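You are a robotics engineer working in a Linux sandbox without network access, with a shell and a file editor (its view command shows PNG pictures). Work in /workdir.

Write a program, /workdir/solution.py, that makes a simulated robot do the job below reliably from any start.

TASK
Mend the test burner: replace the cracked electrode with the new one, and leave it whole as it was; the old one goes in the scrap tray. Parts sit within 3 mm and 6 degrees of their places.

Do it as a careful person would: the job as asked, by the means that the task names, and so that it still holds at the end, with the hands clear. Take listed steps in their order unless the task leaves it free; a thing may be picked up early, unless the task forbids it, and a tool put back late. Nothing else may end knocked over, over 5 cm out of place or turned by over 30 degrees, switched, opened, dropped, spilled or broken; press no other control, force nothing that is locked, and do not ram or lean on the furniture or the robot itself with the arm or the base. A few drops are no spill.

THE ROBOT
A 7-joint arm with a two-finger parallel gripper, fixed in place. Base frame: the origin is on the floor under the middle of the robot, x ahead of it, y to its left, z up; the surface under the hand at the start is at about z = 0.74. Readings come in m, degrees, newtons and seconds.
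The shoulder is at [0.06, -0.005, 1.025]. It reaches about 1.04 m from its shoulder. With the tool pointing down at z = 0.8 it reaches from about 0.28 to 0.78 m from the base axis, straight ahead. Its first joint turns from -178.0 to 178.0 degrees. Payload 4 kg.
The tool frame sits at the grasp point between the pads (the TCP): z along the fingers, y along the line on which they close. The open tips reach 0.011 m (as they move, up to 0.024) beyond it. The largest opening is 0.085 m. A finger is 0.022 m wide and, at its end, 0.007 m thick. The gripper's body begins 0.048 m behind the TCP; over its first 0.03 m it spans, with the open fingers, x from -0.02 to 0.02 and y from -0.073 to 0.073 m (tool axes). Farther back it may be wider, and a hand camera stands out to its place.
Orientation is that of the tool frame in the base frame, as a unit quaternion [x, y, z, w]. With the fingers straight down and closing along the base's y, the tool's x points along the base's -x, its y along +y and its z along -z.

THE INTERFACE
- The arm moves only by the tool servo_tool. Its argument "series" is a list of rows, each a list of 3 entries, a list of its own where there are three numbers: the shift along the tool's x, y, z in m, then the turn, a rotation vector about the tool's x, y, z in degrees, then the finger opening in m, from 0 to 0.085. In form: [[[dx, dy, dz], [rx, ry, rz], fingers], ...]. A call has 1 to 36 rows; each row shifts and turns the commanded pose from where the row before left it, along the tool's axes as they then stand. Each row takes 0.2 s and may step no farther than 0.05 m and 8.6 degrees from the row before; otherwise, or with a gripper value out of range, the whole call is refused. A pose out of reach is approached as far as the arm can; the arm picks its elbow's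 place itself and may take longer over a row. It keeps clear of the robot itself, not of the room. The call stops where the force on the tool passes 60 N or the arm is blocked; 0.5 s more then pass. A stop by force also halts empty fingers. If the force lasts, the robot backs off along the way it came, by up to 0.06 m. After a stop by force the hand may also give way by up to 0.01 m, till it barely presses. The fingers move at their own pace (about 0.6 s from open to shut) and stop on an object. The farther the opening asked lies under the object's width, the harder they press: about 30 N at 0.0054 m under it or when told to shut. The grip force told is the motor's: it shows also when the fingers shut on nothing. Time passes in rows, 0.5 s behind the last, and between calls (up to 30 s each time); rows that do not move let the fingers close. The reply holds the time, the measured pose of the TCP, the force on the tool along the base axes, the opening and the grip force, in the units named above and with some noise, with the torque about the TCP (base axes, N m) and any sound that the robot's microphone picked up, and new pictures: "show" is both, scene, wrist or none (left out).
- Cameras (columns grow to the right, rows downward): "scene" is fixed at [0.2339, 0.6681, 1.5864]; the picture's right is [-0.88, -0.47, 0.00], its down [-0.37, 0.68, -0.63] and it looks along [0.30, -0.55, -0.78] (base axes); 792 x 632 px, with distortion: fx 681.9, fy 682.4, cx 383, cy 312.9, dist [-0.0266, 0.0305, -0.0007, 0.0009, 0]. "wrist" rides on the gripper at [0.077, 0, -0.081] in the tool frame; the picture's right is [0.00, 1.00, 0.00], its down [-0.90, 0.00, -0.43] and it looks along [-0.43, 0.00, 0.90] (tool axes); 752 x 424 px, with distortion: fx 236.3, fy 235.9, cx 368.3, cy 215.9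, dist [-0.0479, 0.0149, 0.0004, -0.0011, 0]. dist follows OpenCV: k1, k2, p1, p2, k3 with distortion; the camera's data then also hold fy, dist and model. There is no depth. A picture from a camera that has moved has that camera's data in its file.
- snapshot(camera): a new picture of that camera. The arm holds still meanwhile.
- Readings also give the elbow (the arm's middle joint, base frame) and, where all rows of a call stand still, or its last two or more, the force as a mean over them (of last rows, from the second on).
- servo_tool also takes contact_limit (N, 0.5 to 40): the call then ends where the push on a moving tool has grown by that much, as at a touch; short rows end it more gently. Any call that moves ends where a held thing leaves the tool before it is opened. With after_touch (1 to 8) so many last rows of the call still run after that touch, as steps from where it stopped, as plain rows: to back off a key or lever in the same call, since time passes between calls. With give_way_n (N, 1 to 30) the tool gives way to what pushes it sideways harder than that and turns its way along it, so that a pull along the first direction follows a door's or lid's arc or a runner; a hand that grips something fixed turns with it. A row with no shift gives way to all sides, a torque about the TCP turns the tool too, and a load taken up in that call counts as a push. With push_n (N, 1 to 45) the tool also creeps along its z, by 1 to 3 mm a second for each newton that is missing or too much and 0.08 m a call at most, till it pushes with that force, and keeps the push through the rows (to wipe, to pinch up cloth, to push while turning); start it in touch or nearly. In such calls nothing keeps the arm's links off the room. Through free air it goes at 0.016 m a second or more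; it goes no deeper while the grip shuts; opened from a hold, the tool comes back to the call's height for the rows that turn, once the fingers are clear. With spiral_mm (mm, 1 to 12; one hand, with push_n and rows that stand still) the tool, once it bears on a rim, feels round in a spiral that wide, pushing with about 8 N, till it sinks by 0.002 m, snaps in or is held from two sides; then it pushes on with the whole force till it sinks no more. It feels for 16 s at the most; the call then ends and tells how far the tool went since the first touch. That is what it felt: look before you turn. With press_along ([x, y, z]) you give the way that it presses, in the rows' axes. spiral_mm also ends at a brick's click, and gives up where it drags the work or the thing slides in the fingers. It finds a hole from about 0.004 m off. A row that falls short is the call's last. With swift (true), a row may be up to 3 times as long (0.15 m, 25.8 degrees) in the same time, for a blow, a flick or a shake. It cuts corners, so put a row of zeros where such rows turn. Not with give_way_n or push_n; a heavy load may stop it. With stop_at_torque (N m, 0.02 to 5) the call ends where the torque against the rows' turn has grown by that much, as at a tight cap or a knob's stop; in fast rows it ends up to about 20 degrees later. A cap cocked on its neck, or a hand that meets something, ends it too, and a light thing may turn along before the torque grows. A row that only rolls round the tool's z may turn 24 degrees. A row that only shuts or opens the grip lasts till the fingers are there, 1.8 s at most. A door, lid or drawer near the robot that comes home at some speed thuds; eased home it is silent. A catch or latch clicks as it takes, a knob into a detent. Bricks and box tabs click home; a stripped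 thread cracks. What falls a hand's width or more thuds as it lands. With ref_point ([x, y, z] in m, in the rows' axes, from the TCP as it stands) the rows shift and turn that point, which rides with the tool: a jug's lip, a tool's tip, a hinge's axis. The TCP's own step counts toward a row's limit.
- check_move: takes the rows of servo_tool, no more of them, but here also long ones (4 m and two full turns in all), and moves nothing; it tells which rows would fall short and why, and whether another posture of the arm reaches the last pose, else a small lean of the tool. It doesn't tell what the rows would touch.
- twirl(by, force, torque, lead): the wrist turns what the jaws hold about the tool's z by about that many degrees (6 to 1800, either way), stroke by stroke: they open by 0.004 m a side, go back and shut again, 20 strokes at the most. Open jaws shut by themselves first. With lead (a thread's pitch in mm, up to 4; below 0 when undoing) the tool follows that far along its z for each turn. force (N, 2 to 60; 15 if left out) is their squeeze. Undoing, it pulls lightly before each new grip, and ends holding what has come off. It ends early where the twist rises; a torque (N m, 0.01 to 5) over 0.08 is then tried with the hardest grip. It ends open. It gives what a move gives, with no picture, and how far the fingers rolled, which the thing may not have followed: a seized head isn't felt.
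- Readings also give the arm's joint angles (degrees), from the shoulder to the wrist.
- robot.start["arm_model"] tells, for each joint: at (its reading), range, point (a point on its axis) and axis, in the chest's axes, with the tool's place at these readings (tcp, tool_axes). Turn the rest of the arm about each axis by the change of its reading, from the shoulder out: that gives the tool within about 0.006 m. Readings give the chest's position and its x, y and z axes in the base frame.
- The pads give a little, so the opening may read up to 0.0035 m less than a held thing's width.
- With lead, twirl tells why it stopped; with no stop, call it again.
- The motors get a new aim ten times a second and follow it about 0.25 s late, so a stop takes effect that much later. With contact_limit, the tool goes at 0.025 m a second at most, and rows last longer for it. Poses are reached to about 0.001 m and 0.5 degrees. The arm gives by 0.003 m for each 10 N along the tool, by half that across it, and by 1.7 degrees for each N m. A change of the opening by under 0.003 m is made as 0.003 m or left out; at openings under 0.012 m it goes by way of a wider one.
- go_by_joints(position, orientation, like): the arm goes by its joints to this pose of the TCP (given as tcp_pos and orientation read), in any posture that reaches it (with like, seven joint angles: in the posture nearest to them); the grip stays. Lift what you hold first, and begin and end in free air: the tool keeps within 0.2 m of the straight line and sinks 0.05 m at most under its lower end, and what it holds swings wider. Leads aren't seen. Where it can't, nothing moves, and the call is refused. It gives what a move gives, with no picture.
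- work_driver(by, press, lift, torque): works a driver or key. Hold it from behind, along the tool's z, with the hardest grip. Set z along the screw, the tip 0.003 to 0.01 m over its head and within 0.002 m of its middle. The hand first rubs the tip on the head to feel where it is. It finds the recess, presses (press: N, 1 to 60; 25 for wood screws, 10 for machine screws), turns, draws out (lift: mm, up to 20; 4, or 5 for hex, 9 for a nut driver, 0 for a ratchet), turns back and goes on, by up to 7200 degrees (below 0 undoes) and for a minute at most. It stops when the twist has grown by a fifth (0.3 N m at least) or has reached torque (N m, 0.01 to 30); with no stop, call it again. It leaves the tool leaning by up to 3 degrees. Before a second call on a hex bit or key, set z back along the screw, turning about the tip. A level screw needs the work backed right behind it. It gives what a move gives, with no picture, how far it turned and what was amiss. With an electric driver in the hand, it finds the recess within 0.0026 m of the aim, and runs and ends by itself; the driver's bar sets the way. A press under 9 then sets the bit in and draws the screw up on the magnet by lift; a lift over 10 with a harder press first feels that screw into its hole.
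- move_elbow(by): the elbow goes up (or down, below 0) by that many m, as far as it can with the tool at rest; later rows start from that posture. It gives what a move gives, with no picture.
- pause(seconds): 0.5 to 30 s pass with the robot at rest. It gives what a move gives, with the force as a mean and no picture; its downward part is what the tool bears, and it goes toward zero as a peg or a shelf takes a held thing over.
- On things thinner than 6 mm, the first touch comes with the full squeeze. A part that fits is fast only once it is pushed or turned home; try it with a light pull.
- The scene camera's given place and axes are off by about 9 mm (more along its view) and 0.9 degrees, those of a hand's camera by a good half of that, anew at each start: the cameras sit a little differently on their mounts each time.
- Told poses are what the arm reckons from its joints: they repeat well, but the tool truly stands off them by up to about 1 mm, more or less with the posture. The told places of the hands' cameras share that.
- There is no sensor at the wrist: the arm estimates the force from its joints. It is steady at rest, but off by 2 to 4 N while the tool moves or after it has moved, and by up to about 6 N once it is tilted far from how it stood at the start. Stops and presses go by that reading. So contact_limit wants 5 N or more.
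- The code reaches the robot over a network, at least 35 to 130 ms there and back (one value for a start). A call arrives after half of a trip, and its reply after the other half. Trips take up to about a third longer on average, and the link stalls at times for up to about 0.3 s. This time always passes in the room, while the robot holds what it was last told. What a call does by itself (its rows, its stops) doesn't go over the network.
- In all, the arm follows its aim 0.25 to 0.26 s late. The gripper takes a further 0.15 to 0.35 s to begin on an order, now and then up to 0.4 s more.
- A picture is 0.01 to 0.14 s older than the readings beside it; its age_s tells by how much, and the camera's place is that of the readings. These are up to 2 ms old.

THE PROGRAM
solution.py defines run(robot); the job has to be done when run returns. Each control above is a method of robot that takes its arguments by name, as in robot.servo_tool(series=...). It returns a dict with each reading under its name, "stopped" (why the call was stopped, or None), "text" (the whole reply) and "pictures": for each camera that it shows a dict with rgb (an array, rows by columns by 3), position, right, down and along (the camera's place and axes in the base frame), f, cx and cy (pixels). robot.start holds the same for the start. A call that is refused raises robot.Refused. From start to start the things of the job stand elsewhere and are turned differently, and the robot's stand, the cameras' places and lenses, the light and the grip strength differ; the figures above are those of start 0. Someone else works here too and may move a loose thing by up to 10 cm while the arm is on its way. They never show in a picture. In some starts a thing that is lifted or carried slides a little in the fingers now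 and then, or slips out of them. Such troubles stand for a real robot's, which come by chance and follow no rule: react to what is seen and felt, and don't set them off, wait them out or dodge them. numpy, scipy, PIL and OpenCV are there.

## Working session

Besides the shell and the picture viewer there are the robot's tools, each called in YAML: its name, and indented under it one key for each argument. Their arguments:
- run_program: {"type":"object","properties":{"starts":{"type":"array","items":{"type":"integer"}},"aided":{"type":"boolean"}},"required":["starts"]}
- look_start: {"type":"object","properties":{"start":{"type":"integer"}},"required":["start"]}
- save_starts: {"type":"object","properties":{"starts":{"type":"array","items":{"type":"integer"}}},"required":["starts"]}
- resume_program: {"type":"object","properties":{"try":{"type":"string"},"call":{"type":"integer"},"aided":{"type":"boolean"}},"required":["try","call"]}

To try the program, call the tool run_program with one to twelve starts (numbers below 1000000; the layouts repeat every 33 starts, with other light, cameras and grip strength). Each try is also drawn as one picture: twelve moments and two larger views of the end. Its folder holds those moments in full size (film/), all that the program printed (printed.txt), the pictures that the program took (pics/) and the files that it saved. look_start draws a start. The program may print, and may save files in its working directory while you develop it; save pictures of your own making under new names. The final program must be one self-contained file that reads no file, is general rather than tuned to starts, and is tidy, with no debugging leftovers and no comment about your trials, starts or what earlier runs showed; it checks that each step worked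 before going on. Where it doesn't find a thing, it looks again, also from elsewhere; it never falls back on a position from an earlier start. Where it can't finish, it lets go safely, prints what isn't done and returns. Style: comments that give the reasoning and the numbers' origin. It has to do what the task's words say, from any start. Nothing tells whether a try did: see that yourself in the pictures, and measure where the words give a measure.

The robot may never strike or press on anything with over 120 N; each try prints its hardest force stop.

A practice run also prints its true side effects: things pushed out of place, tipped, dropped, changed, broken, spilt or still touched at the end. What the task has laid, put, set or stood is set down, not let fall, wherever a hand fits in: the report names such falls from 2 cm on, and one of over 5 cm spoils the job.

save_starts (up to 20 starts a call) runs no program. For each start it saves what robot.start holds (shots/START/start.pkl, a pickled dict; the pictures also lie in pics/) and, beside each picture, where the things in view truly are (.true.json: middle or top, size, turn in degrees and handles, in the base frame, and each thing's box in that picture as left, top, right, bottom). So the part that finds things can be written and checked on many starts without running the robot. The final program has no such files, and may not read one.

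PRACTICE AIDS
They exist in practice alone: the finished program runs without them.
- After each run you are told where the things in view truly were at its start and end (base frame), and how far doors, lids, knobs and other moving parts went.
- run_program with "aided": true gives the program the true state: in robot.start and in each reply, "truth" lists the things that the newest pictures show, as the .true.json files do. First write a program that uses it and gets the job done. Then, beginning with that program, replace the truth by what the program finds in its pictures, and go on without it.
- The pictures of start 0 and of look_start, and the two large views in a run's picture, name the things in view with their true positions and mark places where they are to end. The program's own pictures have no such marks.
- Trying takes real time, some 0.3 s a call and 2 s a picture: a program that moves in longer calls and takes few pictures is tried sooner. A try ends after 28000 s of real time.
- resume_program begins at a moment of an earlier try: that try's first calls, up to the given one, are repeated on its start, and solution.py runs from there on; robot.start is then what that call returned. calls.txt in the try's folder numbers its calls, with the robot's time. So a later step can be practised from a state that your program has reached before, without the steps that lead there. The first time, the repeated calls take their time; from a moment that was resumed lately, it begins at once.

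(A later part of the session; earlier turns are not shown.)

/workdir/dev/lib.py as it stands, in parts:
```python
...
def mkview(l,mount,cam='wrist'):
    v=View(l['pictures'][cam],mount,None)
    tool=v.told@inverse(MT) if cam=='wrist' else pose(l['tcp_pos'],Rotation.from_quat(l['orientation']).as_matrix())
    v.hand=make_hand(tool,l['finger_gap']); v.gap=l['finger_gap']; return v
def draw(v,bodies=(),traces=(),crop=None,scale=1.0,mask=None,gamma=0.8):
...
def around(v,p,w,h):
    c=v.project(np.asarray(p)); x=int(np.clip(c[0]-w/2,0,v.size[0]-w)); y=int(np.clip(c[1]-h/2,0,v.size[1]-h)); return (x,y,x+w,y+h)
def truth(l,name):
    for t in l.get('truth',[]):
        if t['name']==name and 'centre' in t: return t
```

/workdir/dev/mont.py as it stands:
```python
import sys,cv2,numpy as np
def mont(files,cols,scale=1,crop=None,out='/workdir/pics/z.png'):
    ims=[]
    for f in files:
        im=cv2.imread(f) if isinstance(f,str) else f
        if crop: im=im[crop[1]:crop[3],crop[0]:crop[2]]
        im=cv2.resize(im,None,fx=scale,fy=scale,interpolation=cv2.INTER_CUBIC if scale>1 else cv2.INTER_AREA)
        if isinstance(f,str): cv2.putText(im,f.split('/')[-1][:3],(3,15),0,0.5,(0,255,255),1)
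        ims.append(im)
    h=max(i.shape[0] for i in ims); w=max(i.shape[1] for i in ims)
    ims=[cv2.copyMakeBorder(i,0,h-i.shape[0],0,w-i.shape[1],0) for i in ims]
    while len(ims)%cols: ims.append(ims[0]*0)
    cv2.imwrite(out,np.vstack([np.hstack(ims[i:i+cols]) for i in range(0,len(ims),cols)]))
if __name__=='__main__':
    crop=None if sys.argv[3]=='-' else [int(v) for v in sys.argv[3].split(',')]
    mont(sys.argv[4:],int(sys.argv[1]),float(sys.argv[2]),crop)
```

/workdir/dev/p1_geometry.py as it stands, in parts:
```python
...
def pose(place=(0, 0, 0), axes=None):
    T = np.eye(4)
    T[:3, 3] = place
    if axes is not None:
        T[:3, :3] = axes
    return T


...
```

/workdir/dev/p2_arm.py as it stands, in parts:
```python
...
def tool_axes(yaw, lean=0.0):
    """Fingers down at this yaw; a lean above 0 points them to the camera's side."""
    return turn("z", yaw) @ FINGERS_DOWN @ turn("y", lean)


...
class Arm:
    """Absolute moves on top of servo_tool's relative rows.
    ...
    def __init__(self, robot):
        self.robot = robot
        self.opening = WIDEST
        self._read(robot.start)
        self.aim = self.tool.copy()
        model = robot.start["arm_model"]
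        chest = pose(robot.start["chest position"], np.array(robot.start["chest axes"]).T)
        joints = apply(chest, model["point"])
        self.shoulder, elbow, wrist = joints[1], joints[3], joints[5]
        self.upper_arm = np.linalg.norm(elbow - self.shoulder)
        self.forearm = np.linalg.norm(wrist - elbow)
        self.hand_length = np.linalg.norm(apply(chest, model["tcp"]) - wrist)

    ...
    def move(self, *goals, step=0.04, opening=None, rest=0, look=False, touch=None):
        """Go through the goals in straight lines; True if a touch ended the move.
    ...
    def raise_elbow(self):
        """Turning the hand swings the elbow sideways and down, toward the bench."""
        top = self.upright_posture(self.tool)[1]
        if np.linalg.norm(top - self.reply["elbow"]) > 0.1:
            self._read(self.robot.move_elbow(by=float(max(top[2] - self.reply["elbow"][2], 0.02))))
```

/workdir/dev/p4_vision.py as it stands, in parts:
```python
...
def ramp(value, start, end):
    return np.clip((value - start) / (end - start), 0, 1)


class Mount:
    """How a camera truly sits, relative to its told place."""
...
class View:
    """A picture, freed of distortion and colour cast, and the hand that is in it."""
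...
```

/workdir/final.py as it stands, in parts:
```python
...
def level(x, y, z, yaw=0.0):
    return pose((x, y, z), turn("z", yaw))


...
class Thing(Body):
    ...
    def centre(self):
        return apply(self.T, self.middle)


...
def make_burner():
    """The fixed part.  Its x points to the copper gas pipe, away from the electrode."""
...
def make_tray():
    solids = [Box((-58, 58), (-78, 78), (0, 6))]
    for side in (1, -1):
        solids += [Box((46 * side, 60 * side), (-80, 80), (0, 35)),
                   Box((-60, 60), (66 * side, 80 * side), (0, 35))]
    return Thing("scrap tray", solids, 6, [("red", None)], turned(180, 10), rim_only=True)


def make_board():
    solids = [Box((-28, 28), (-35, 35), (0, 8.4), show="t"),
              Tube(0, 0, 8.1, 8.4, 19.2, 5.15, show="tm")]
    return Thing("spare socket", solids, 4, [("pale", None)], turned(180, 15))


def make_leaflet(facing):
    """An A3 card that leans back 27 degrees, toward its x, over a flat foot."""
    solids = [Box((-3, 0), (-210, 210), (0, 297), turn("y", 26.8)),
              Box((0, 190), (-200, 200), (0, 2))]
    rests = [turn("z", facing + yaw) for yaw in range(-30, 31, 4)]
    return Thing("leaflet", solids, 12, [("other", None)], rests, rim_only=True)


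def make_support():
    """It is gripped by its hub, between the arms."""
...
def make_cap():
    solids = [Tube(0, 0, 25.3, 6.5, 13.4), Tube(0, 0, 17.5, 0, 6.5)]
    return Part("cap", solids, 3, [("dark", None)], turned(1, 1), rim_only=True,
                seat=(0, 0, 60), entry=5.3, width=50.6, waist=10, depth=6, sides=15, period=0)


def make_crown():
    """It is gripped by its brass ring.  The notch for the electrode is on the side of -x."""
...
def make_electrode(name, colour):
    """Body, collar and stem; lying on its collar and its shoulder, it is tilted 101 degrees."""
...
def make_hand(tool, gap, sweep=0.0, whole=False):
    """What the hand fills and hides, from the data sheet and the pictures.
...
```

```bash
cd /workdir && cut -c1-230 runs/011_start0/log.txt; cat >> dev/lib.py <<'E'
def load(run):
    R=pickle.load(open(glob.glob(f'/workdir/runs/{run}*/log.pkl')[0],'rb'))
    return R
def getview(R,i):
    r=R[i]; p=dict(r['pictures']['wrist']); p['rgb']=cv2.imdecode(p['rgb'],1); m=Mount(); m.T=R[-1]['mount']
    v=View(p,m,make_hand(r['hand'],r['finger_gap'])); v.gap=r['finger_gap']; v.index=i; return v
def getthings(R,i):
    th=[make_burner(),make_tray(),make_board(),make_support(),make_cap(),make_crown(),make_electrode('cracked electrode','other'),make_electrode('new electrode','pale'),make_leaflet(0)]
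    for t in th: t.T=R[i]['poses'].get(t.name)
    return {t.name:t for t in th}
E
cat > dev/show.py <<'E'
from lib import *
# show.py run cols scale crop|- overlay(0/1) i j k ...
R=load(sys.argv[1]); crop=None if sys.argv[4]=='-' else tuple(int(v) for v in sys.argv[4].split(','))
ims=[]
for i in map(int,sys.argv[6:]):
    v=getview(R,i); th=[t for t in getthings(R,i if sys.argv[5]!='2' else min(i+1,len(R)-1)).values() if t.T is not None] if sys.argv[5]!='0' else []
    im=draw(v,th,crop=crop,scale=float(sys.argv[3])); cv2.putText(im,str(i),(3,15),0,0.6,(0,255,255),2); ims.append(im)
mont(ims,int(sys.argv[2]))
E
cd dev && python3 show.py 011 2 1 - 1 7 21 23 24 25 26 27 28
```

```text
   0.0 c0   p-1   work
   0.0 c0   p-1    candidates burner ['0.80', '0.51', '0.51', '0.44', '0.42', '0.40'] uvz=[509.8 154.6 740. ] yaw=0.0 tilt=0.0
   9.7 c2   p0      candidates burner ['0.84', '0.57', '0.53', '0.52', '0.52', '0.49'] uvz=[521.8 150.6 740. ] yaw=0.0 tilt=0.0
  15.0 c4   p1      candidates burner ['0.83', '0.81', '0.65', '0.63'] uvz=[518.05 151.17 740.  ] yaw=0.2 tilt=0.0
  17.5 c6   p2      candidates burner ['0.79', '0.42', '0.39', '0.21', '0.18', '0.17'] uvz=[516.39 153.03 740.  ] yaw=0.4 tilt=0.0
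  22.7 c8   p3      candidates burner ['0.86', '0.58', '0.52', '0.34', '0.31', '0.30'] uvz=[519.74 148.95 740.  ] yaw=0.3 tilt=0.0
  27.8 c10  p4      candidates burner ['0.85', '0.80', '0.68', '0.66', '0.39', '0.33'] uvz=[520.95 154.08 740.  ] yaw=0.3 tilt=0.0
  27.8 c10  p4      mark burner 0.44 uvz=[0. 0. 0.] yaw=0.0 tilt=0.0
  27.8 c10  p4     calibrate True [-1.58 -3.27  7.39] [-0.2   0.22  0.2 ] (array([520.03, 150.33, 740.03]), np.float64(0.2))
  27.8 c10  p4      candidates leaflet ['0.59', '0.58', '0.57', '0.54', '0.52', '0.52'] uvz=[184.13 123.31   0.  ] yaw=-10.0 tilt=0.0
  27.8 c10  p4      measure leaflet [0, 1, 2, 3, 4] 0.76 uvz=[185.15 124.64   0.96] yaw=-10.8 tilt=0.3 moved=[1.54 0.1  0.44]   ERR=[-0.43 -9.57  0.69] true yaw=-101.0 tilt=0
  27.8 c10  p4      measure leaflet [0, 1, 2, 3, 4] 0.38 uvz=[204.92 217.73  -0.24] yaw=-8.6 tilt=0.2 moved=[-3.46  0.95 -0.02]   ERR=[18.57 87.28  0.23] true yaw=-101.0 tilt=0
  27.8 c10  p4      measure leaflet [0, 1, 2, 3, 4] 0.38 uvz=[186.8  130.9   -0.08] yaw=-12.5 tilt=0.0 moved=[ 1.77  3.48 -0.03]   ERR=[-0.2  -6.18  0.22] true yaw=-101.0 tilt=0
  27.8 c10  p4      measure leaflet [0, 1, 2, 3, 4] 0.35 uvz=[209.45 237.53   0.23] yaw=-12.8 tilt=0.3 moved=[ 0.25  1.09 -0.03]   ERR=[22.28 99.42  0.22] true yaw=-101.0 tilt=0
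  27.8 c10  p4      measure leaflet [0, 1, 2, 3, 4] 0.28 uvz=[173.08  69.77   0.01] yaw=-12.3 tilt=0.1 moved=[ 0.59 -9.06 -0.08]   ERR=[-13.38 -66.73   0.17] true yaw=-101.0 tilt=0
  27.8 c10  p4      measure leaflet [0, 1, 2, 3, 4] 0.67 uvz=[176.54  79.51   1.04] yaw=-10.7 tilt=0.3 moved=[5.11 2.76 0.48]   ERR=[ -8.86 -54.9    0.74] true yaw=-101.0 tilt=0
  27.8 c10  p4     choose leaflet True uvz=[185.15 124.64   0.96] yaw=-10.8 tilt=0.3  ERR=[-0.43 -9.57  0.69] true yaw=-101.0 tilt=0
  68.0 c14  p6      candidates spare socket ['0.87', '0.55', '0.53', '0.51', '0.49', '0.47'] uvz=[  51.31 -200.18    0.  ] yaw=-0.2 tilt=0.0
  68.0 c14  p6      measure spare socket [0, 1, 2, 3, 4, 5, 6] 0.86 uvz=[  49.7  -200.19    0.06] yaw=-0.3 tilt=0.2 moved=[-1.62  0.01  0.06]  
  68.0 c14  p6      measure spare socket [0, 1, 2, 3, 4, 5, 6] 0.87 uvz=[  49.68 -200.18    0.08] yaw=179.7 tilt=0.2 moved=[2.37 0.02 0.08]  
  68.0 c14  p6      measure spare socket [0, 1, 2, 3, 4, 5, 6] 0.78 uvz=[  49.56 -200.2     0.13] yaw=0.3 tilt=0.2 moved=[2.25 4.   0.13]  
  68.0 c14  p6      measure spare socket [0, 1, 2, 3, 4, 5, 6] 0.43 uvz=[  42.74 -207.26    0.24] yaw=89.7 tilt=0.0 moved=[-0.54  0.9   0.24]  
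  68.0 c14  p6      measure spare socket [0, 1, 2, 3, 4, 5, 6] 0.40 uvz=[  56.54 -207.37    0.21] yaw=90.1 tilt=0.0 moved=[1.25 0.83 0.21]  
  68.0 c14  p6      measure spare socket [0, 1, 2, 3, 4, 5, 6] 0.41 uvz=[  46.51 -200.08   -0.03] yaw=173.1 tilt=0.1 moved=[ 3.21  0.08 -0.03]  
  68.0 c14  p6     choose spare socket True uvz=[  49.68 -200.18    0.08] yaw=179.7 tilt=0.2 
  68.0 c14  p6      candidates scrap tray ['0.97', '0.75', '0.63', '0.57', '0.53', '0.53'] uvz=[ 49.03 299.83   0.  ] yaw=-0.2 tilt=0.0
  68.0 c14  p6      measure scrap tray [0, 1, 2, 3, 4, 5, 6] 0.77 uvz=[ 50.71 299.9    0.21] yaw=0.0 tilt=0.4 moved=[1.66 0.2  0.21]   ERR=[-0.31  0.53  0.74] true yaw=-90.0 tilt=0
  68.0 c14  p6      measure scrap tray [0, 1, 2, 3, 4, 5, 6] 0.73 uvz=[ 70.8  280.18   0.69] yaw=90.0 tilt=0.2 moved=[ 3.87 -1.52  0.69]   ERR=[ 19.9  -19.19   1.21] true yaw=-90.0 tilt=0
  68.0 c14  p6      measure scrap tray [0, 1, 2, 3, 4, 5, 6] 0.32 uvz=[ 44.12 304.15  -0.21] yaw=5.8 tilt=0.2 moved=[ 1.09 -1.65 -0.21]   ERR=[-6.88  4.68  0.32] true yaw=-90.0 tilt=0
  68.0 c14  p6      measure scrap tray [0, 1, 2, 3, 4, 5, 6] 0.64 uvz=[ 70.78 279.95   0.23] yaw=90.1 tilt=0.1 moved=[-2.19  4.23  0.23]   ERR=[ 19.84 -19.43   0.76] true yaw=-90.0 tilt=0
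  68.0 c14  p6      measure scrap tray [0, 1, 2, 3, 4, 5, 6] 0.24 uvz=[ 68.32 288.16  -0.14] yaw=98.9 tilt=0.1 moved=[ 1.3   0.39 -0.14]   ERR=[ 17.33 -11.27   0.39] true yaw=-90.0 tilt=0
  68.0 c14  p6      measure scrap tray [0, 1, 2, 3, 4, 5, 6] 0.37 uvz=[ 61.01 294.46   0.05] yaw=171.4 tilt=0.0 moved=[-0.01  0.67  0.05]   ERR=[10.02 -4.99  0.58] true yaw=-90.0 tilt=0
  68.0 c14  p6     choose scrap tray True uvz=[ 50.71 299.9    0.21] yaw=0.0 tilt=0.4  ERR=[-0.31  0.53  0.74] true yaw=-90.0 tilt=0
  68.0 c14  p6      candidates new electrode ['0.66', '0.44', '0.43', '0.42', '0.40', '0.35'] uvz=[ -60.9  -261.79    0.  ] yaw=-0.2 tilt=0.0
  68.0 c14  p6      measure new electrode [0, 1, 2, 3, 4, 5, 6] 0.81 uvz=[ -60.06 -259.63    0.11] yaw=-0.2 tilt=0.0 moved=[0.84 2.17 0.11]   ERR=[ 0.87 -0.5   0.64] true yaw=10.0 tilt=0
  68.0 c14  p6      measure new electrode [0, 1, 2, 3, 4, 5, 6] 0.47 uvz=[ -59.34 -255.08   10.45] yaw=71.9 tilt=101.0 moved=[-0.33 -1.5   0.08]   ERR=[ -4.3  -14.17 -12.25] true yaw=10.0 tilt=0
  68.0 c14  p6      measure new electrode [0, 1, 2, 3, 4, 5, 6] 0.82 uvz=[ -59.98 -259.59    0.13] yaw=-0.2 tilt=0.0 moved=[-1.08 -3.79  0.13]   ERR=[ 0.95 -0.46  0.66] true yaw=10.0 tilt=0
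  68.0 c14  p6      measure new electrode [0, 1, 2, 3, 4, 5, 6] 0.47 uvz=[ -58.5  -255.86   10.44] yaw=66.7 tilt=101.0 moved=[-1.12 -1.67  0.07]   ERR=[ -5.09 -14.34 -12.25] true yaw=10.0 tilt=0
  68.0 c14  p6      measure new electrode [0, 1, 2, 3, 4, 5, 6] 0.05 uvz=[220.4  326.81  10.37] yaw=-119.8 tilt=101.0 moved=[0.73 0.21 0.  ]   ERR=[288.76 603.55 -12.32] true yaw=10.0 tilt=0
  68.0 c14  p6      measure new electrode [0, 1, 2, 3, 4, 5, 6] 0.35 uvz=[-51.96  68.56  40.27] yaw=73.1 tilt=101.0 moved=[ 0.32  0.04 -0.1 ]   ERR=[  2.35 309.37  17.58] true yaw=10.0 tilt=0
  68.0 c14  p6     choose new electrode True uvz=[ -59.98 -259.59    0.13] yaw=-0.2 tilt=0.0  ERR=[ 0.95 -0.46  0.66] true yaw=10.0 tilt=0
  68.0 c14  p6     === TRANSFER pan support on_bench cpu=98
  68.0 c14  p6      plan rel yaw=252 lean=0 aside=-0.0 depth=6.5 strain=0.45
  68.0 c14  p6      pick
 101.3 c16  p7        measure pan support [7] 0.84 uvz=[-0.07  0.05 29.94] yaw=-0.1 tilt=0.1 moved=[-0.1   0.03 -0.06]   ERR=[-0.07  0.36 -0.78] true yaw=-90.0 tilt=0
 104.0 c18  p8        measure pan support [8] 0.85 uvz=[-0.17  0.16 29.86] yaw=-0.1 tilt=0.1 moved=[-0.15  0.09 -0.08]   ERR=[-0.21  0.45 -0.86] true yaw=-90.0 tilt=0
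 109.8 c22  p9       measure pan support [9] 0.79 uvz=[-0.02  0.38 29.8 ] yaw=-0.1 tilt=0.4 moved=[0.02 0.25 0.22]  inhand waist=[-0.16 -0.01 16.79] dturn=[-0.08  0.29  0.02] gap=0.036  ERR=[-0.08  0.53 -0.92] true yaw=-90.0 tilt=
 111.5 c23  p9      place
 112.4 c24  p10      measure pan support [10] 0.83 uvz=[ 0.6   0.09 39.38] yaw=-0.0 tilt=0.4 moved=[ 0.02 -0.01  0.08]  inhand waist=[-0.13 -0.06 16.72] dturn=[-0.14 -0.1  -0.05] gap=0.036  ERR=[-0.53  0.31 -0.34] true yaw=-90.0 t
 119.8 c28  p11      measure pan support [11] 0.94 uvz=[-140.04  169.48   13.01] yaw=0.0 tilt=0.3 moved=[-0.03 -0.13  0.08]  inhand waist=[-0.19 -0.08 16.63] dturn=[ 0.02 -0.16 -0.05] gap=0.036  ERR=[-0.56  0.46  0.29] true yaw=-9
 119.8 c28  p11      lower to uvz=[-139.41  170.48    0.  ] yaw=-0.0 tilt=0.0
 124.2 c30  p11       stopped: stopped in row 8: the force on the tool changed by as much as was asked; the commanded pos [0.2, 1.5, -0.8]
 124.2 c30  p11       TEXT stopped in row 8: the force on the tool changed by as much as was asked; the commanded pose now lies on the row's line, as far along as the tool got
 124.2 c30  p11      lowered: off goal [-0.4  -0.53  0.24] force [ 0.2  1.5 -0.8]
 128.2 c32  p11     inspect
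 133.5 c35  p13      measure pan support [12, 13] 0.94 uvz=[-139.76  170.1     0.08] yaw=0.0 tilt=0.1 moved=[ 0.21 -0.01 -0.16]   ERR=[-0.25 -0.09 -0.64] true yaw=-90.0 tilt=0
 133.5 c35  p13    === TRANSFER cap on_bench cpu=100
 133.5 c35  p13     plan rel yaw=192 lean=0 aside=-0.0 depth=6.0 strain=0.33
 133.5 c35  p13     pick
 140.7 c37  p14       measure cap [14] 0.80 uvz=[ 0.09  0.22 59.6 ] yaw=-0.0 tilt=0.0 moved=[ 0.09  0.21 -0.4 ]   ERR=[ 0.12  0.55 -0.67] true yaw=-90.0 tilt=0
 143.2 c39  p15       measure cap [15] 0.82 uvz=[ 0.06 -0.05 59.47] yaw=0.0 tilt=0.0 moved=[-0.03 -0.26 -0.13]   ERR=[ 0.09  0.29 -0.8 ] true yaw=-90.0 tilt=0
 148.8 c43  p16      measure cap [16] 0.78 uvz=[ 0.21 -0.4  59.5 ] yaw=0.2 tilt=0.2 moved=[ 0.06 -0.13  0.09]  inhand waist=[-0.46  0.14 15.11] dturn=[-0.13 -0.11 -0.12] gap=0.0508  ERR=[ 0.24 -0.05 -0.77] true yaw=-90.0 tilt=0
 150.6 c44  p16     place
 151.4 c45  p17      measure cap [17] 0.84 uvz=[-0.48 -0.47 70.81] yaw=0.1 tilt=0.6 moved=[-0.18  0.04 -0.3 ]  inhand waist=[-0.56  0.   15.41] dturn=[-0.17 -0.46  0.04] gap=0.0508  ERR=[-0.42 -0.07 -1.47] true yaw=-90.0 tilt=0
 157.3 c49  p18      measure cap [18] 0.90 uvz=[-139.94    9.96   12.56] yaw=0.1 tilt=0.1 moved=[-0.18 -0.02 -0.16]  inhand waist=[-0.73 -0.08 15.57] dturn=[-0.04 -0.06  0.03] gap=0.0508  ERR=[-0.94 -0.19 -1.71] true yaw=-90.0 til
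 157.3 c49  p18      lower to uvz=[-139.96   10.48    0.  ] yaw=0.1 tilt=0.0
 160.8 c51  p18      lowered: off goal [-0.07 -0.14 -0.81] force [-0.6 -0.2  5.1]
 165.5 c53  p18     inspect
 170.8 c56  p20      measure cap [19, 20] 0.70 uvz=[-140.39   10.3    -1.15] yaw=0.1 tilt=1.4 moved=[-0.24 -0.16 -0.34]   ERR=[-0.27  0.04 -1.42] true yaw=-90.0 tilt=0
 170.8 c56  p20    === TRANSFER flame crown on_bench cpu=105
 170.8 c56  p20     plan rel yaw=292 lean=0 aside=-0.0 depth=5.0 strain=0.70
 170.8 c56  p20     pick
 180.6 c60  p21       measure flame crown [21] 0.84 uvz=[-0.32  0.22 32.14] yaw=0.2 tilt=0.2 moved=[-0.37  0.25  0.14]   ERR=[-0.33  0.59 -0.18] true yaw=-180.0 tilt=0
 182.5 c62  p22       measure flame crown [22] 0.80 uvz=[ 0.05 -0.04 32.08] yaw=0.4 tilt=0.4 moved=[ 0.33 -0.21 -0.06]   ERR=[-0.    0.38 -0.24] true yaw=-180.0 tilt=0
 188.2 c66  p23      measure flame crown [23] 0.69 uvz=[-0.06 -0.18 32.08] yaw=0.6 tilt=0.8 moved=[-0.07 -0.05 -0.15]  inhand waist=[-0.08 -0.09 17.04] dturn=[-0.01 -0.39 -0.22] gap=0.0452  ERR=[-0.19  0.32 -0.24] true yaw=-180.0 
 190.9 c67  p23     place
 191.7 c68  p24      measure flame crown [24] 0.73 uvz=[-0.55 -0.47 60.33] yaw=0.3 tilt=0.7 moved=[-0.11  0.06  0.15]  inhand waist=[ 0.   -0.11 16.89] dturn=[0.08 0.12 0.23] gap=0.0452  ERR=[-0.63  0.03  0.01] true yaw=-180.0 til
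 194.6 c70  p24       stopped: stopped in row 5: the held thing left the tool; the commanded pose is now the measured one [0.8, -0.1, -1.2]
 194.6 c70  p24       TEXT stopped in row 5: the held thing left the tool; the commanded pose is now the measured one
 194.6 c70  p24       SETBACK travel the arm was stopped: stopped in row 5: the held thing left the tool; the commanded pose is now the measured one
 194.6 c70  p24    free_hand
 197.6 c72  p24    LOCATE flame crown
 209.3 c76  p26      candidates flame crown ['0.45', '0.35', '0.27', '0.23', '0.23', '0.16'] uvz=[ 24.51 -33.68  30.  ] yaw=-0.2 tilt=0.0
 209.3 c76  p26      measure flame crown [25, 26] 0.54 uvz=[ 24.87 -34.69  29.87] yaw=-1.9 tilt=0.2 moved=[ 0.41 -1.05 -0.13]   ERR=[ 1.08 -0.31 -1.45] true yaw=104.0 tilt=9
 209.3 c76  p26      measure flame crown [25, 26] 0.42 uvz=[ 25.75 -36.28  30.1 ] yaw=0.1 tilt=0.1 moved=[-1.72  0.39  0.1 ]   ERR=[ 1.96 -1.87 -1.22] true yaw=104.0 tilt=9
 209.3 c76  p26     choose flame crown True uvz=[ 24.87 -34.69  29.87] yaw=-1.9 tilt=0.2  ERR=[ 1.08 -0.31 -1.45] true yaw=104.0 tilt=9
 209.3 c76  p26     mark flame crown 0.00 uvz=[ 24.87 -34.69  29.87] yaw=-1.9 tilt=0.2
 209.3 c76  p26     measure flame crown [25, 26] 0.52 uvz=[ 24.81 -34.61  29.81] yaw=-2.1 tilt=0.4 moved=[-0.02  0.03 -0.06]   ERR=[ 1.06 -0.29 -1.51] true yaw=104.0 tilt=9
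 209.3 c76  p26    === TRANSFER flame crown on_bench cpu=108
 209.3 c76  p26     plan rel yaw=294 lean=0 aside=-0.0 depth=5.0 strain=0.72
 209.3 c76  p26     pick
 214.2 c78  p27       measure flame crown [27] 0.48 uvz=[ 24.7  -34.87  29.97] yaw=-1.5 tilt=0.6 moved=[-0.09 -0.29  0.16]   ERR=[ 0.97 -0.58 -1.35] true yaw=104.0 tilt=9
 216.1 c80  p28       measure flame crown [28] 0.40 uvz=[ 24.54 -34.85  30.09] yaw=-2.9 tilt=0.7 moved=[-0.14  0.    0.12]   ERR=[ 0.83 -0.57 -1.23] true yaw=104.0 tilt=9
 216.1 c80  p28       SETBACK confirm the flame crown is not where it was
 216.1 c80  p28    free_hand
 218.3 c81  p28    LOCATE flame crown
 230.0 c85  p30      candidates flame crown ['0.44', '0.33', '0.31', '0.29', '0.18', '0.17'] uvz=[ 24.81 -35.    30.  ] yaw=-0.2 tilt=0.0
 230.0 c85  p30      measure flame crown [29, 30] 0.58 uvz=[ 24.43 -35.08  30.08] yaw=-0.9 tilt=0.2 moved=[-0.33 -0.11  0.08]   ERR=[ 0.64 -0.69 -1.24] true yaw=104.0 tilt=9
 230.0 c85  p30      measure flame crown [29, 30] 0.40 uvz=[ 27.45 -35.21  29.59] yaw=-0.4 tilt=0.0 moved=[-0.37 -0.21 -0.41]   ERR=[ 3.6  -0.79 -1.73] true yaw=104.0 tilt=9
 230.0 c85  p30     choose flame crown False None 
 238.8 c89  p32      candidates flame crown ['0.35', '0.29', '0.27', '0.19', '0.17', '0.16'] uvz=[ 24.81 -35.    30.  ] yaw=-0.2 tilt=0.0
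 238.8 c89  p32      measure flame crown [31, 32] 0.61 uvz=[ 24.74 -35.11  30.03] yaw=-2.6 tilt=0.2 moved=[-0.02 -0.16  0.03]   ERR=[ 0.95 -0.73 -1.29] true yaw=104.0 tilt=9
 238.8 c89  p32     choose flame crown False None 
 247.8 c93  p34      candidates flame crown ['0.43', '0.31', '0.31', '0.21', '0.17', '0.17'] uvz=[ 26.86 -36.09  30.  ] yaw=-0.2 tilt=0.0
 247.8 c93  p34      measure flame crown [33, 34] 0.56 uvz=[ 25.29 -35.51  30.5 ] yaw=2.5 tilt=0.1 moved=[-1.55  0.55  0.5 ]   ERR=[ 1.48 -1.11 -0.82] true yaw=104.0 tilt=9
 247.8 c93  p34     choose flame crown False None 
 257.1 c97  p36      candidates flame crown ['0.24', '0.23', '0.20', '0.14', '0.13', '0.13'] uvz=[-39.57 -71.21   8.  ] yaw=-0.2 tilt=0.0
 257.1 c97  p36     choose flame crown False None 
 266.2 c101 p38      candidates flame crown ['0.28', '0.24', '0.15', '0.12', '0.09', '0.08'] uvz=[ 45.58 -78.74   8.  ] yaw=-0.2 tilt=0.0
 266.2 c101 p38     choose flame crown False None 
 276.3 c105 p40      candidates flame crown ['0.26', '0.25', '0.23', '0.20', '0.19', '0.19'] uvz=[28.55 73.56  8.  ] yaw=-0.2 tilt=0.0
 276.3 c105 p40     choose flame crown False None 
 285.5 c109 p42      candidates flame crown ['0.20', '0.19', '0.13', '0.11', '0.10', '0.09'] uvz=[249.18 306.56   0.  ] yaw=-0.2 tilt=0.0
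 285.5 c109 p42     choose flame crown False None 
 298.1 c114 p44      candidates flame crown ['0.30', '0.11', '0.02', '0.02', '0.00', '0.00'] uvz=[  39.58 -229.14    8.4 ] yaw=-0.2 tilt=0.0
 298.1 c114 p44     choose flame crown False None 
 309.6 c118 p46      candidates flame crown ['0.03', '0.03', '0.02', '0.01', '0.01', '0.01'] uvz=[ 80.83 354.72   6.  ] yaw=-0.2 tilt=0.0
 309.6 c118 p46     choose flame crown False None 
 309.6 c118 p46     SETBACK locate the flame crown was not found
 309.6 c118 p46   free_hand
 310.7 c119 p46   END cpu=117
```

View /workdir/pics/z.png

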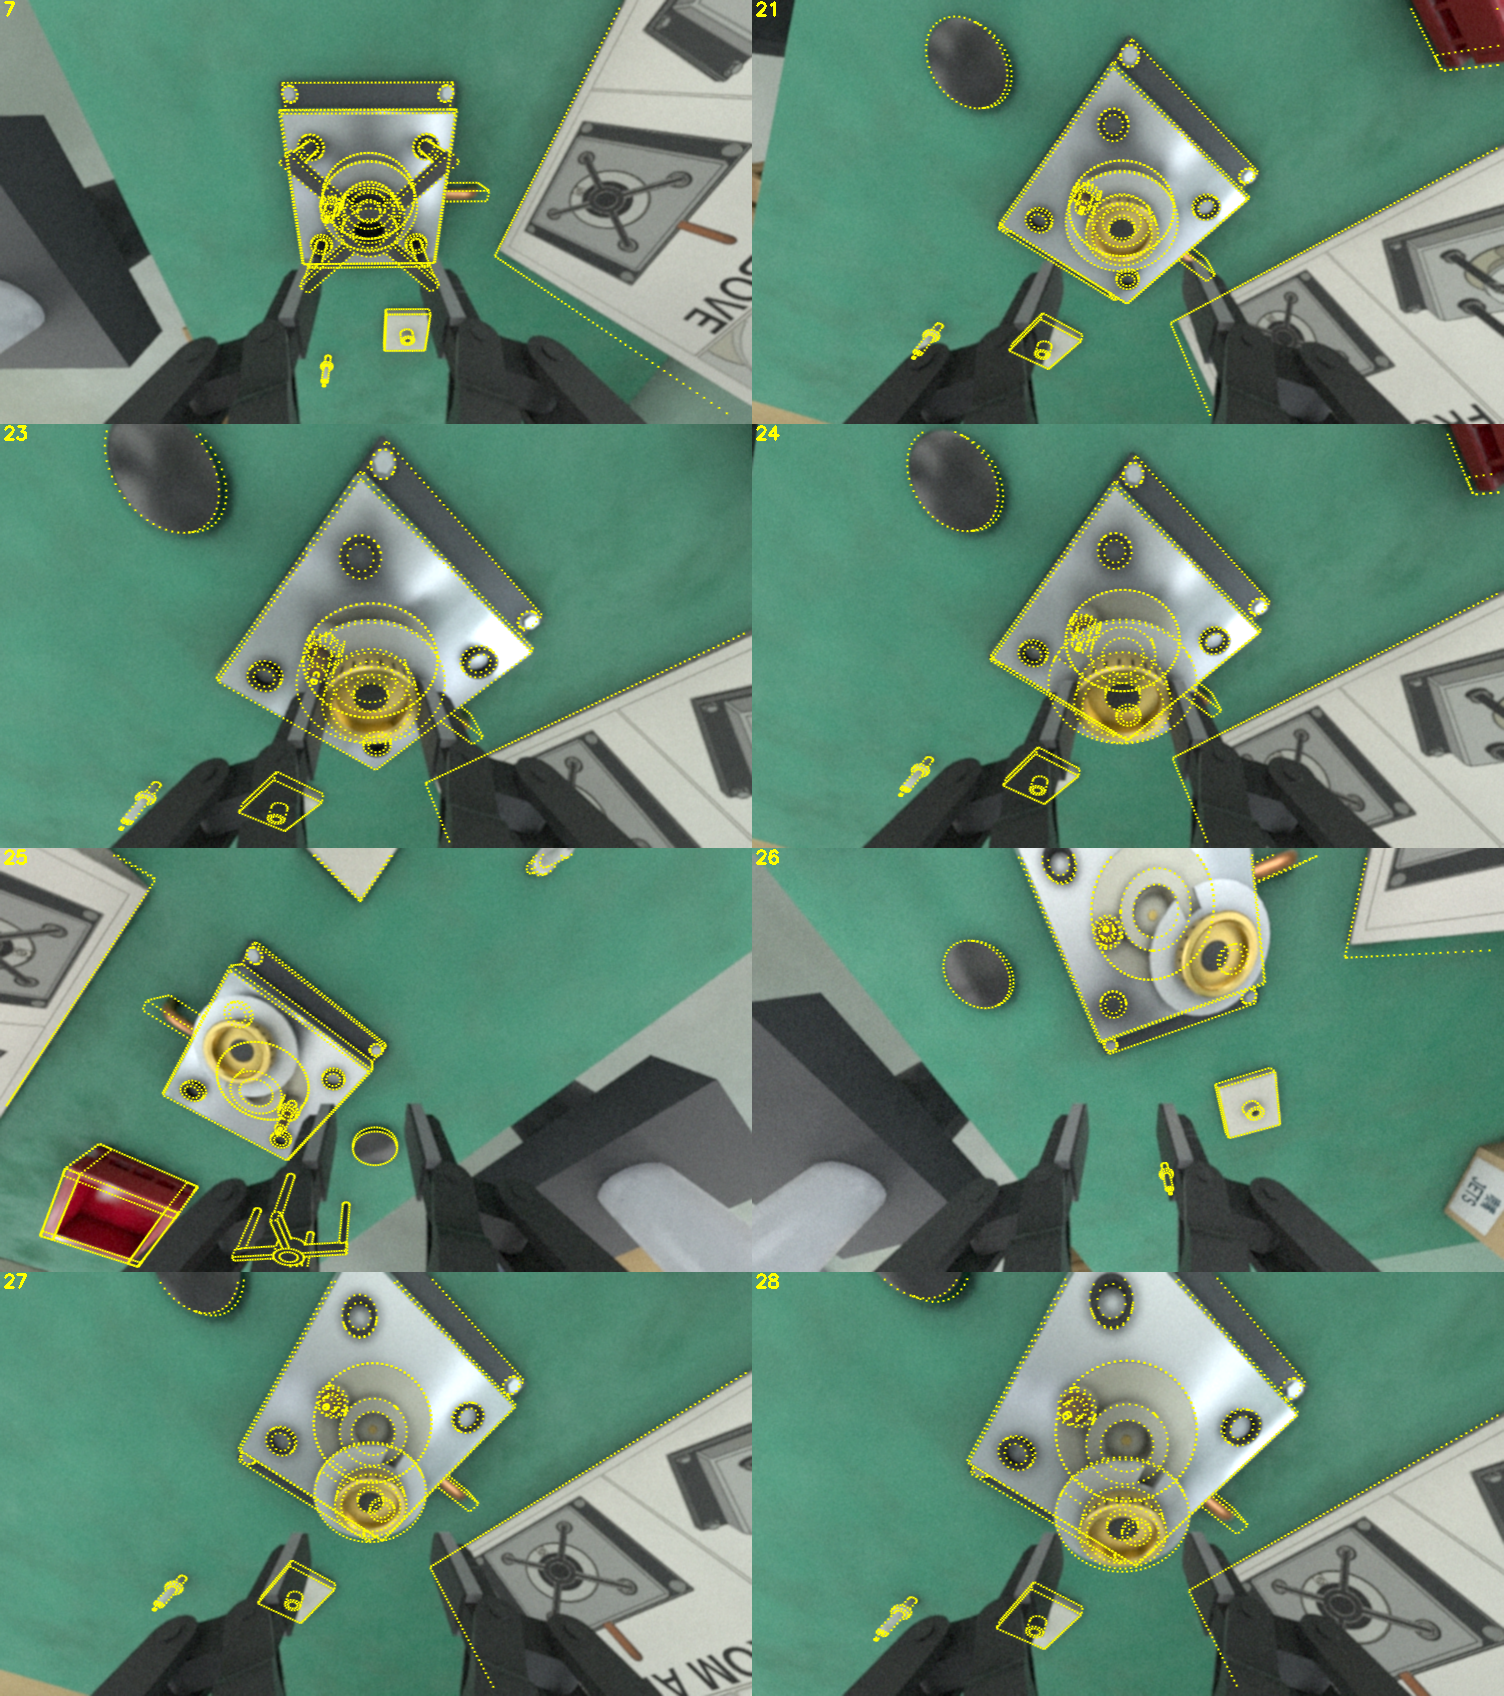

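```bash
cd /workdir/dev && cat > t4.py <<'E'
from lib import *
# cap shape: close-ups with oblique views
L=pickle.load(open('/workdir/runs/007_start0/log.pkl','rb')); R=load('011'); m=Mount(); m.T=R[-1]['mount']
ims=[]
c=make_cap(); c.T=level(0.391,0.149,0.74)
for i in (23,24,25,26):
    v=mkview(L[i],m); ims.append(draw(v,[c],crop=around(v,c.centre(),110,90),scale=3.4))
for i in (21,23,25,26):
    v=getview(R,i); c.T=level(0.380,0.160,0.74); ims.append(draw(v,[c],crop=around(v,c.centre(),137,112),scale=2.73))
for s,i in ((3,28),(4,28),(16,33),(29,34),(32,35),(3,34),(16,28),(32,44)):
    L=pickle.load(open(f'/workdir/runs/009_start{s}/log.pkl','rb')); i=min(i,len(L)-1); v=mkview(L[i],Mount()); t=truth(L[i],'cracked electrode')
    cr=around(v,t['centre'],110,90); a=draw(v,crop=cr,scale=1.7)
    r,g,b=v.image.transpose(2,0,1); w=ramp((r-b)/(r+b+10),0.1,0.22)*(1-v.colours['red'])
    b=cv2.resize(np.uint8(255*np.dstack([w]*3))[cr[1]:cr[3],cr[0]:cr[2]],None,fx=1.7,fy=1.7); ims.append(np.hstack([a,b]))
mont(ims,4)
E
python3 t4.py
```

```text
(no output)
```

View /workdir/pics/z.png

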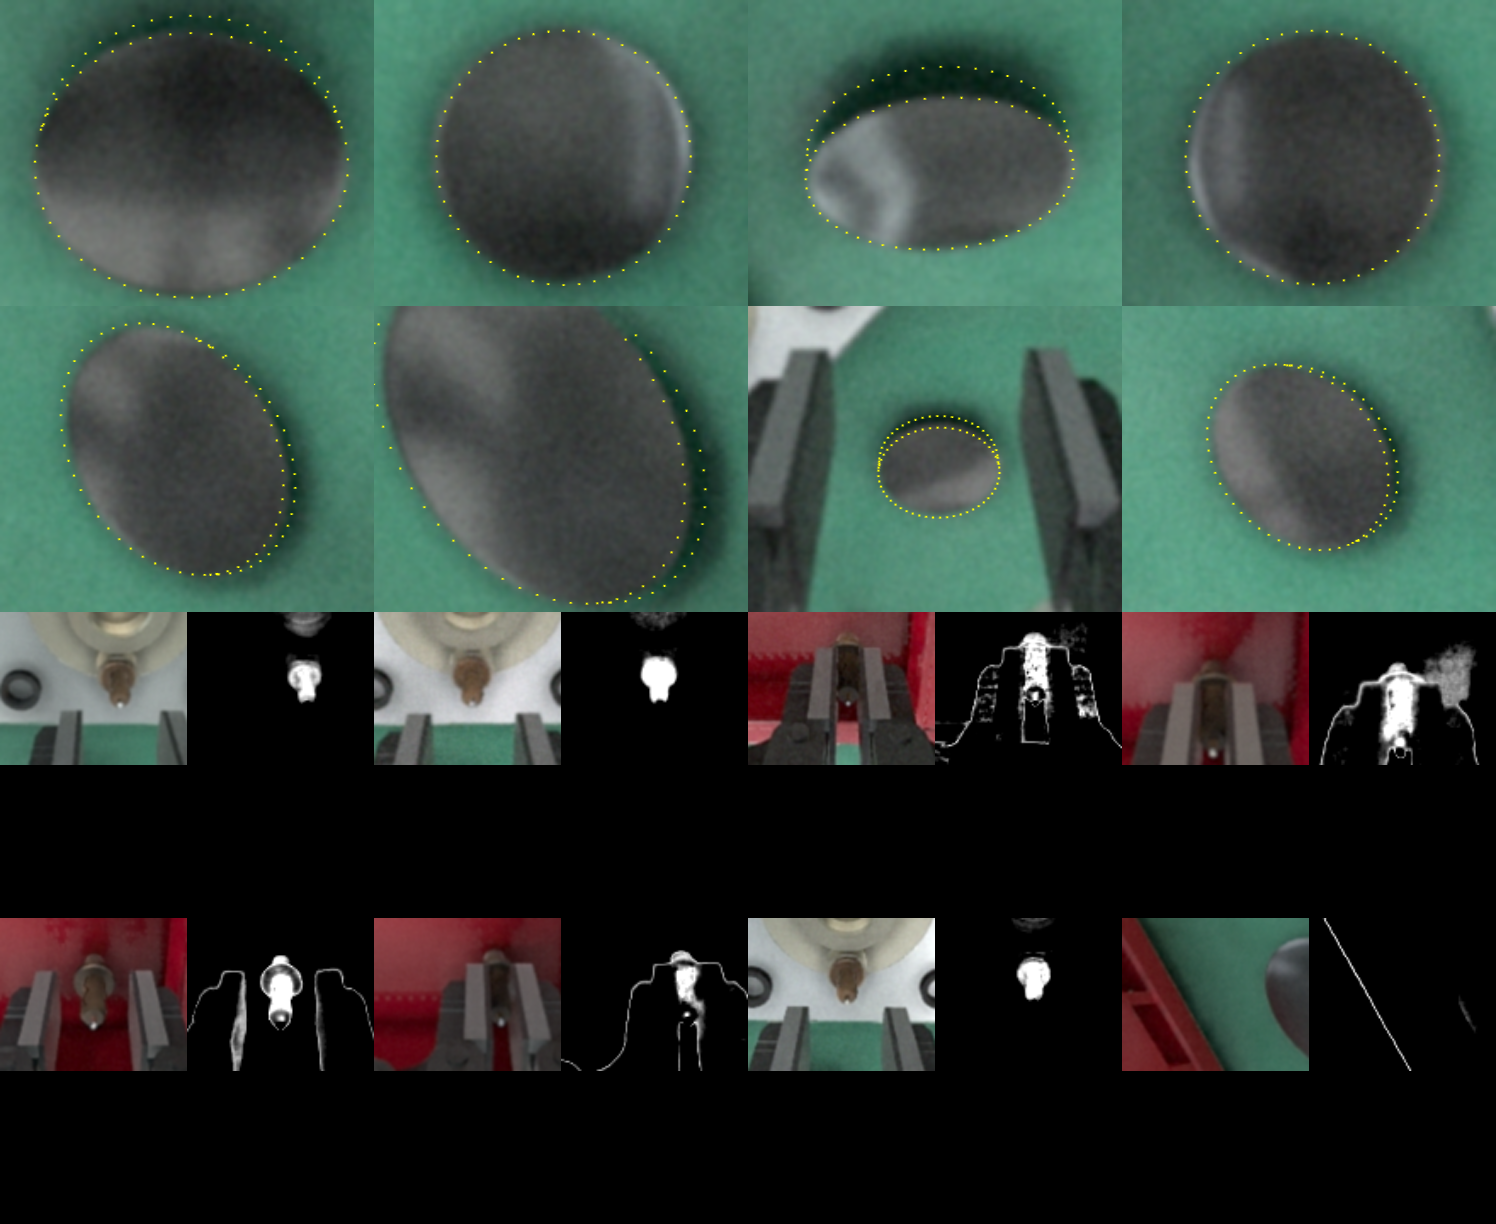

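```bash
cd /workdir && cat > dev/e7.py <<'E'


import pickle
def run(robot):
    robot.start.setdefault('arm_model',MODEL)
    a=Arm(robot); log=[]
    def go(p,yaw,lean,**k): a.move(pose(p,tool_axes(yaw,lean)),**k)
    go((0.38,0.06,0.90),270,0,opening=0.085); a.raise_elbow()
    # camera on the -y side of the cap at (0.38,0.16), fingers pointing at it
    for y,z,lean in ((0.15,0.80,-30),(0.155,0.785,-42),(0.17,0.783,-42)):
        go((0.38,y,0.86),90,lean); a.raise_elbow(); go((0.38,y,z),90,lean,step=0.01,touch=12); a.move(rest=1,look=True); log.append(dict(a.reply,tag='cap'))
        go((0.38,y,0.86),90,lean)
    pickle.dump(log,open('log.pkl','wb'))
E
python3 - <<'E'
import pickle
m=pickle.load(open('/workdir/shots/0/start.pkl','rb'))['arm_model']
import numpy as np
def clean(v):
    return {k:clean(x) for k,x in v.items()} if isinstance(v,dict) else np.asarray(v).tolist()
open('/workdir/dev/model0.py','w').write('\nMODEL='+repr(clean(m))+'\n')
E
cat dev/p1_geometry.py dev/p2_arm.py dev/model0.py dev/e7.py > solution.py
```

```text
(no output)
```

resume_program:
  try: "011_start0"
  call: 56

```text
start 0: the program ran to its end; ended at 200 s after 13 calls; force stops 0; side effects: none; picture: runs/012_start0/film.png
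truly, at the start (base frame, m): new electrode middle [0.46, -0.109, 0.759], turned 10.0 degrees; flame crown middle [0.52, 0.15, 0.789], turned 180.0 degrees; enamel cap middle [0.52, 0.15, 0.807], turned -90.0 degrees; pan support middle [0.52, 0.15, 0.801], turned -90.0 degrees; cracked electrode middle [0.489, 0.15, 0.792], turned -90.0 degrees; scrap tray top [0.57, 0.45, 0.746], turned -90.0 degrees; electrode board middle [0.57, -0.05, 0.749], turned -90.0 degrees
truly, at the end (base frame, m): flame crown middle [0.52, 0.15, 0.789], turned -180.0 degrees; enamel cap middle [0.38, 0.16, 0.747], turned -90.0 degrees; pan support middle [0.38, 0.32, 0.771], turned -90.0 degrees; cracked electrode middle [0.489, 0.15, 0.792], turned -90.0 degrees; scrap tray top [0.57, 0.45, 0.746], turned -90.0 degrees; electrode board middle [0.57, -0.05, 0.749], turned -90.0 degrees; scrap tray middle [0.57, 0.45, 0.757], turned -90.0 degrees; leaflet middle [0.798, 0.268, 0.873], turned -101.0 degrees
```

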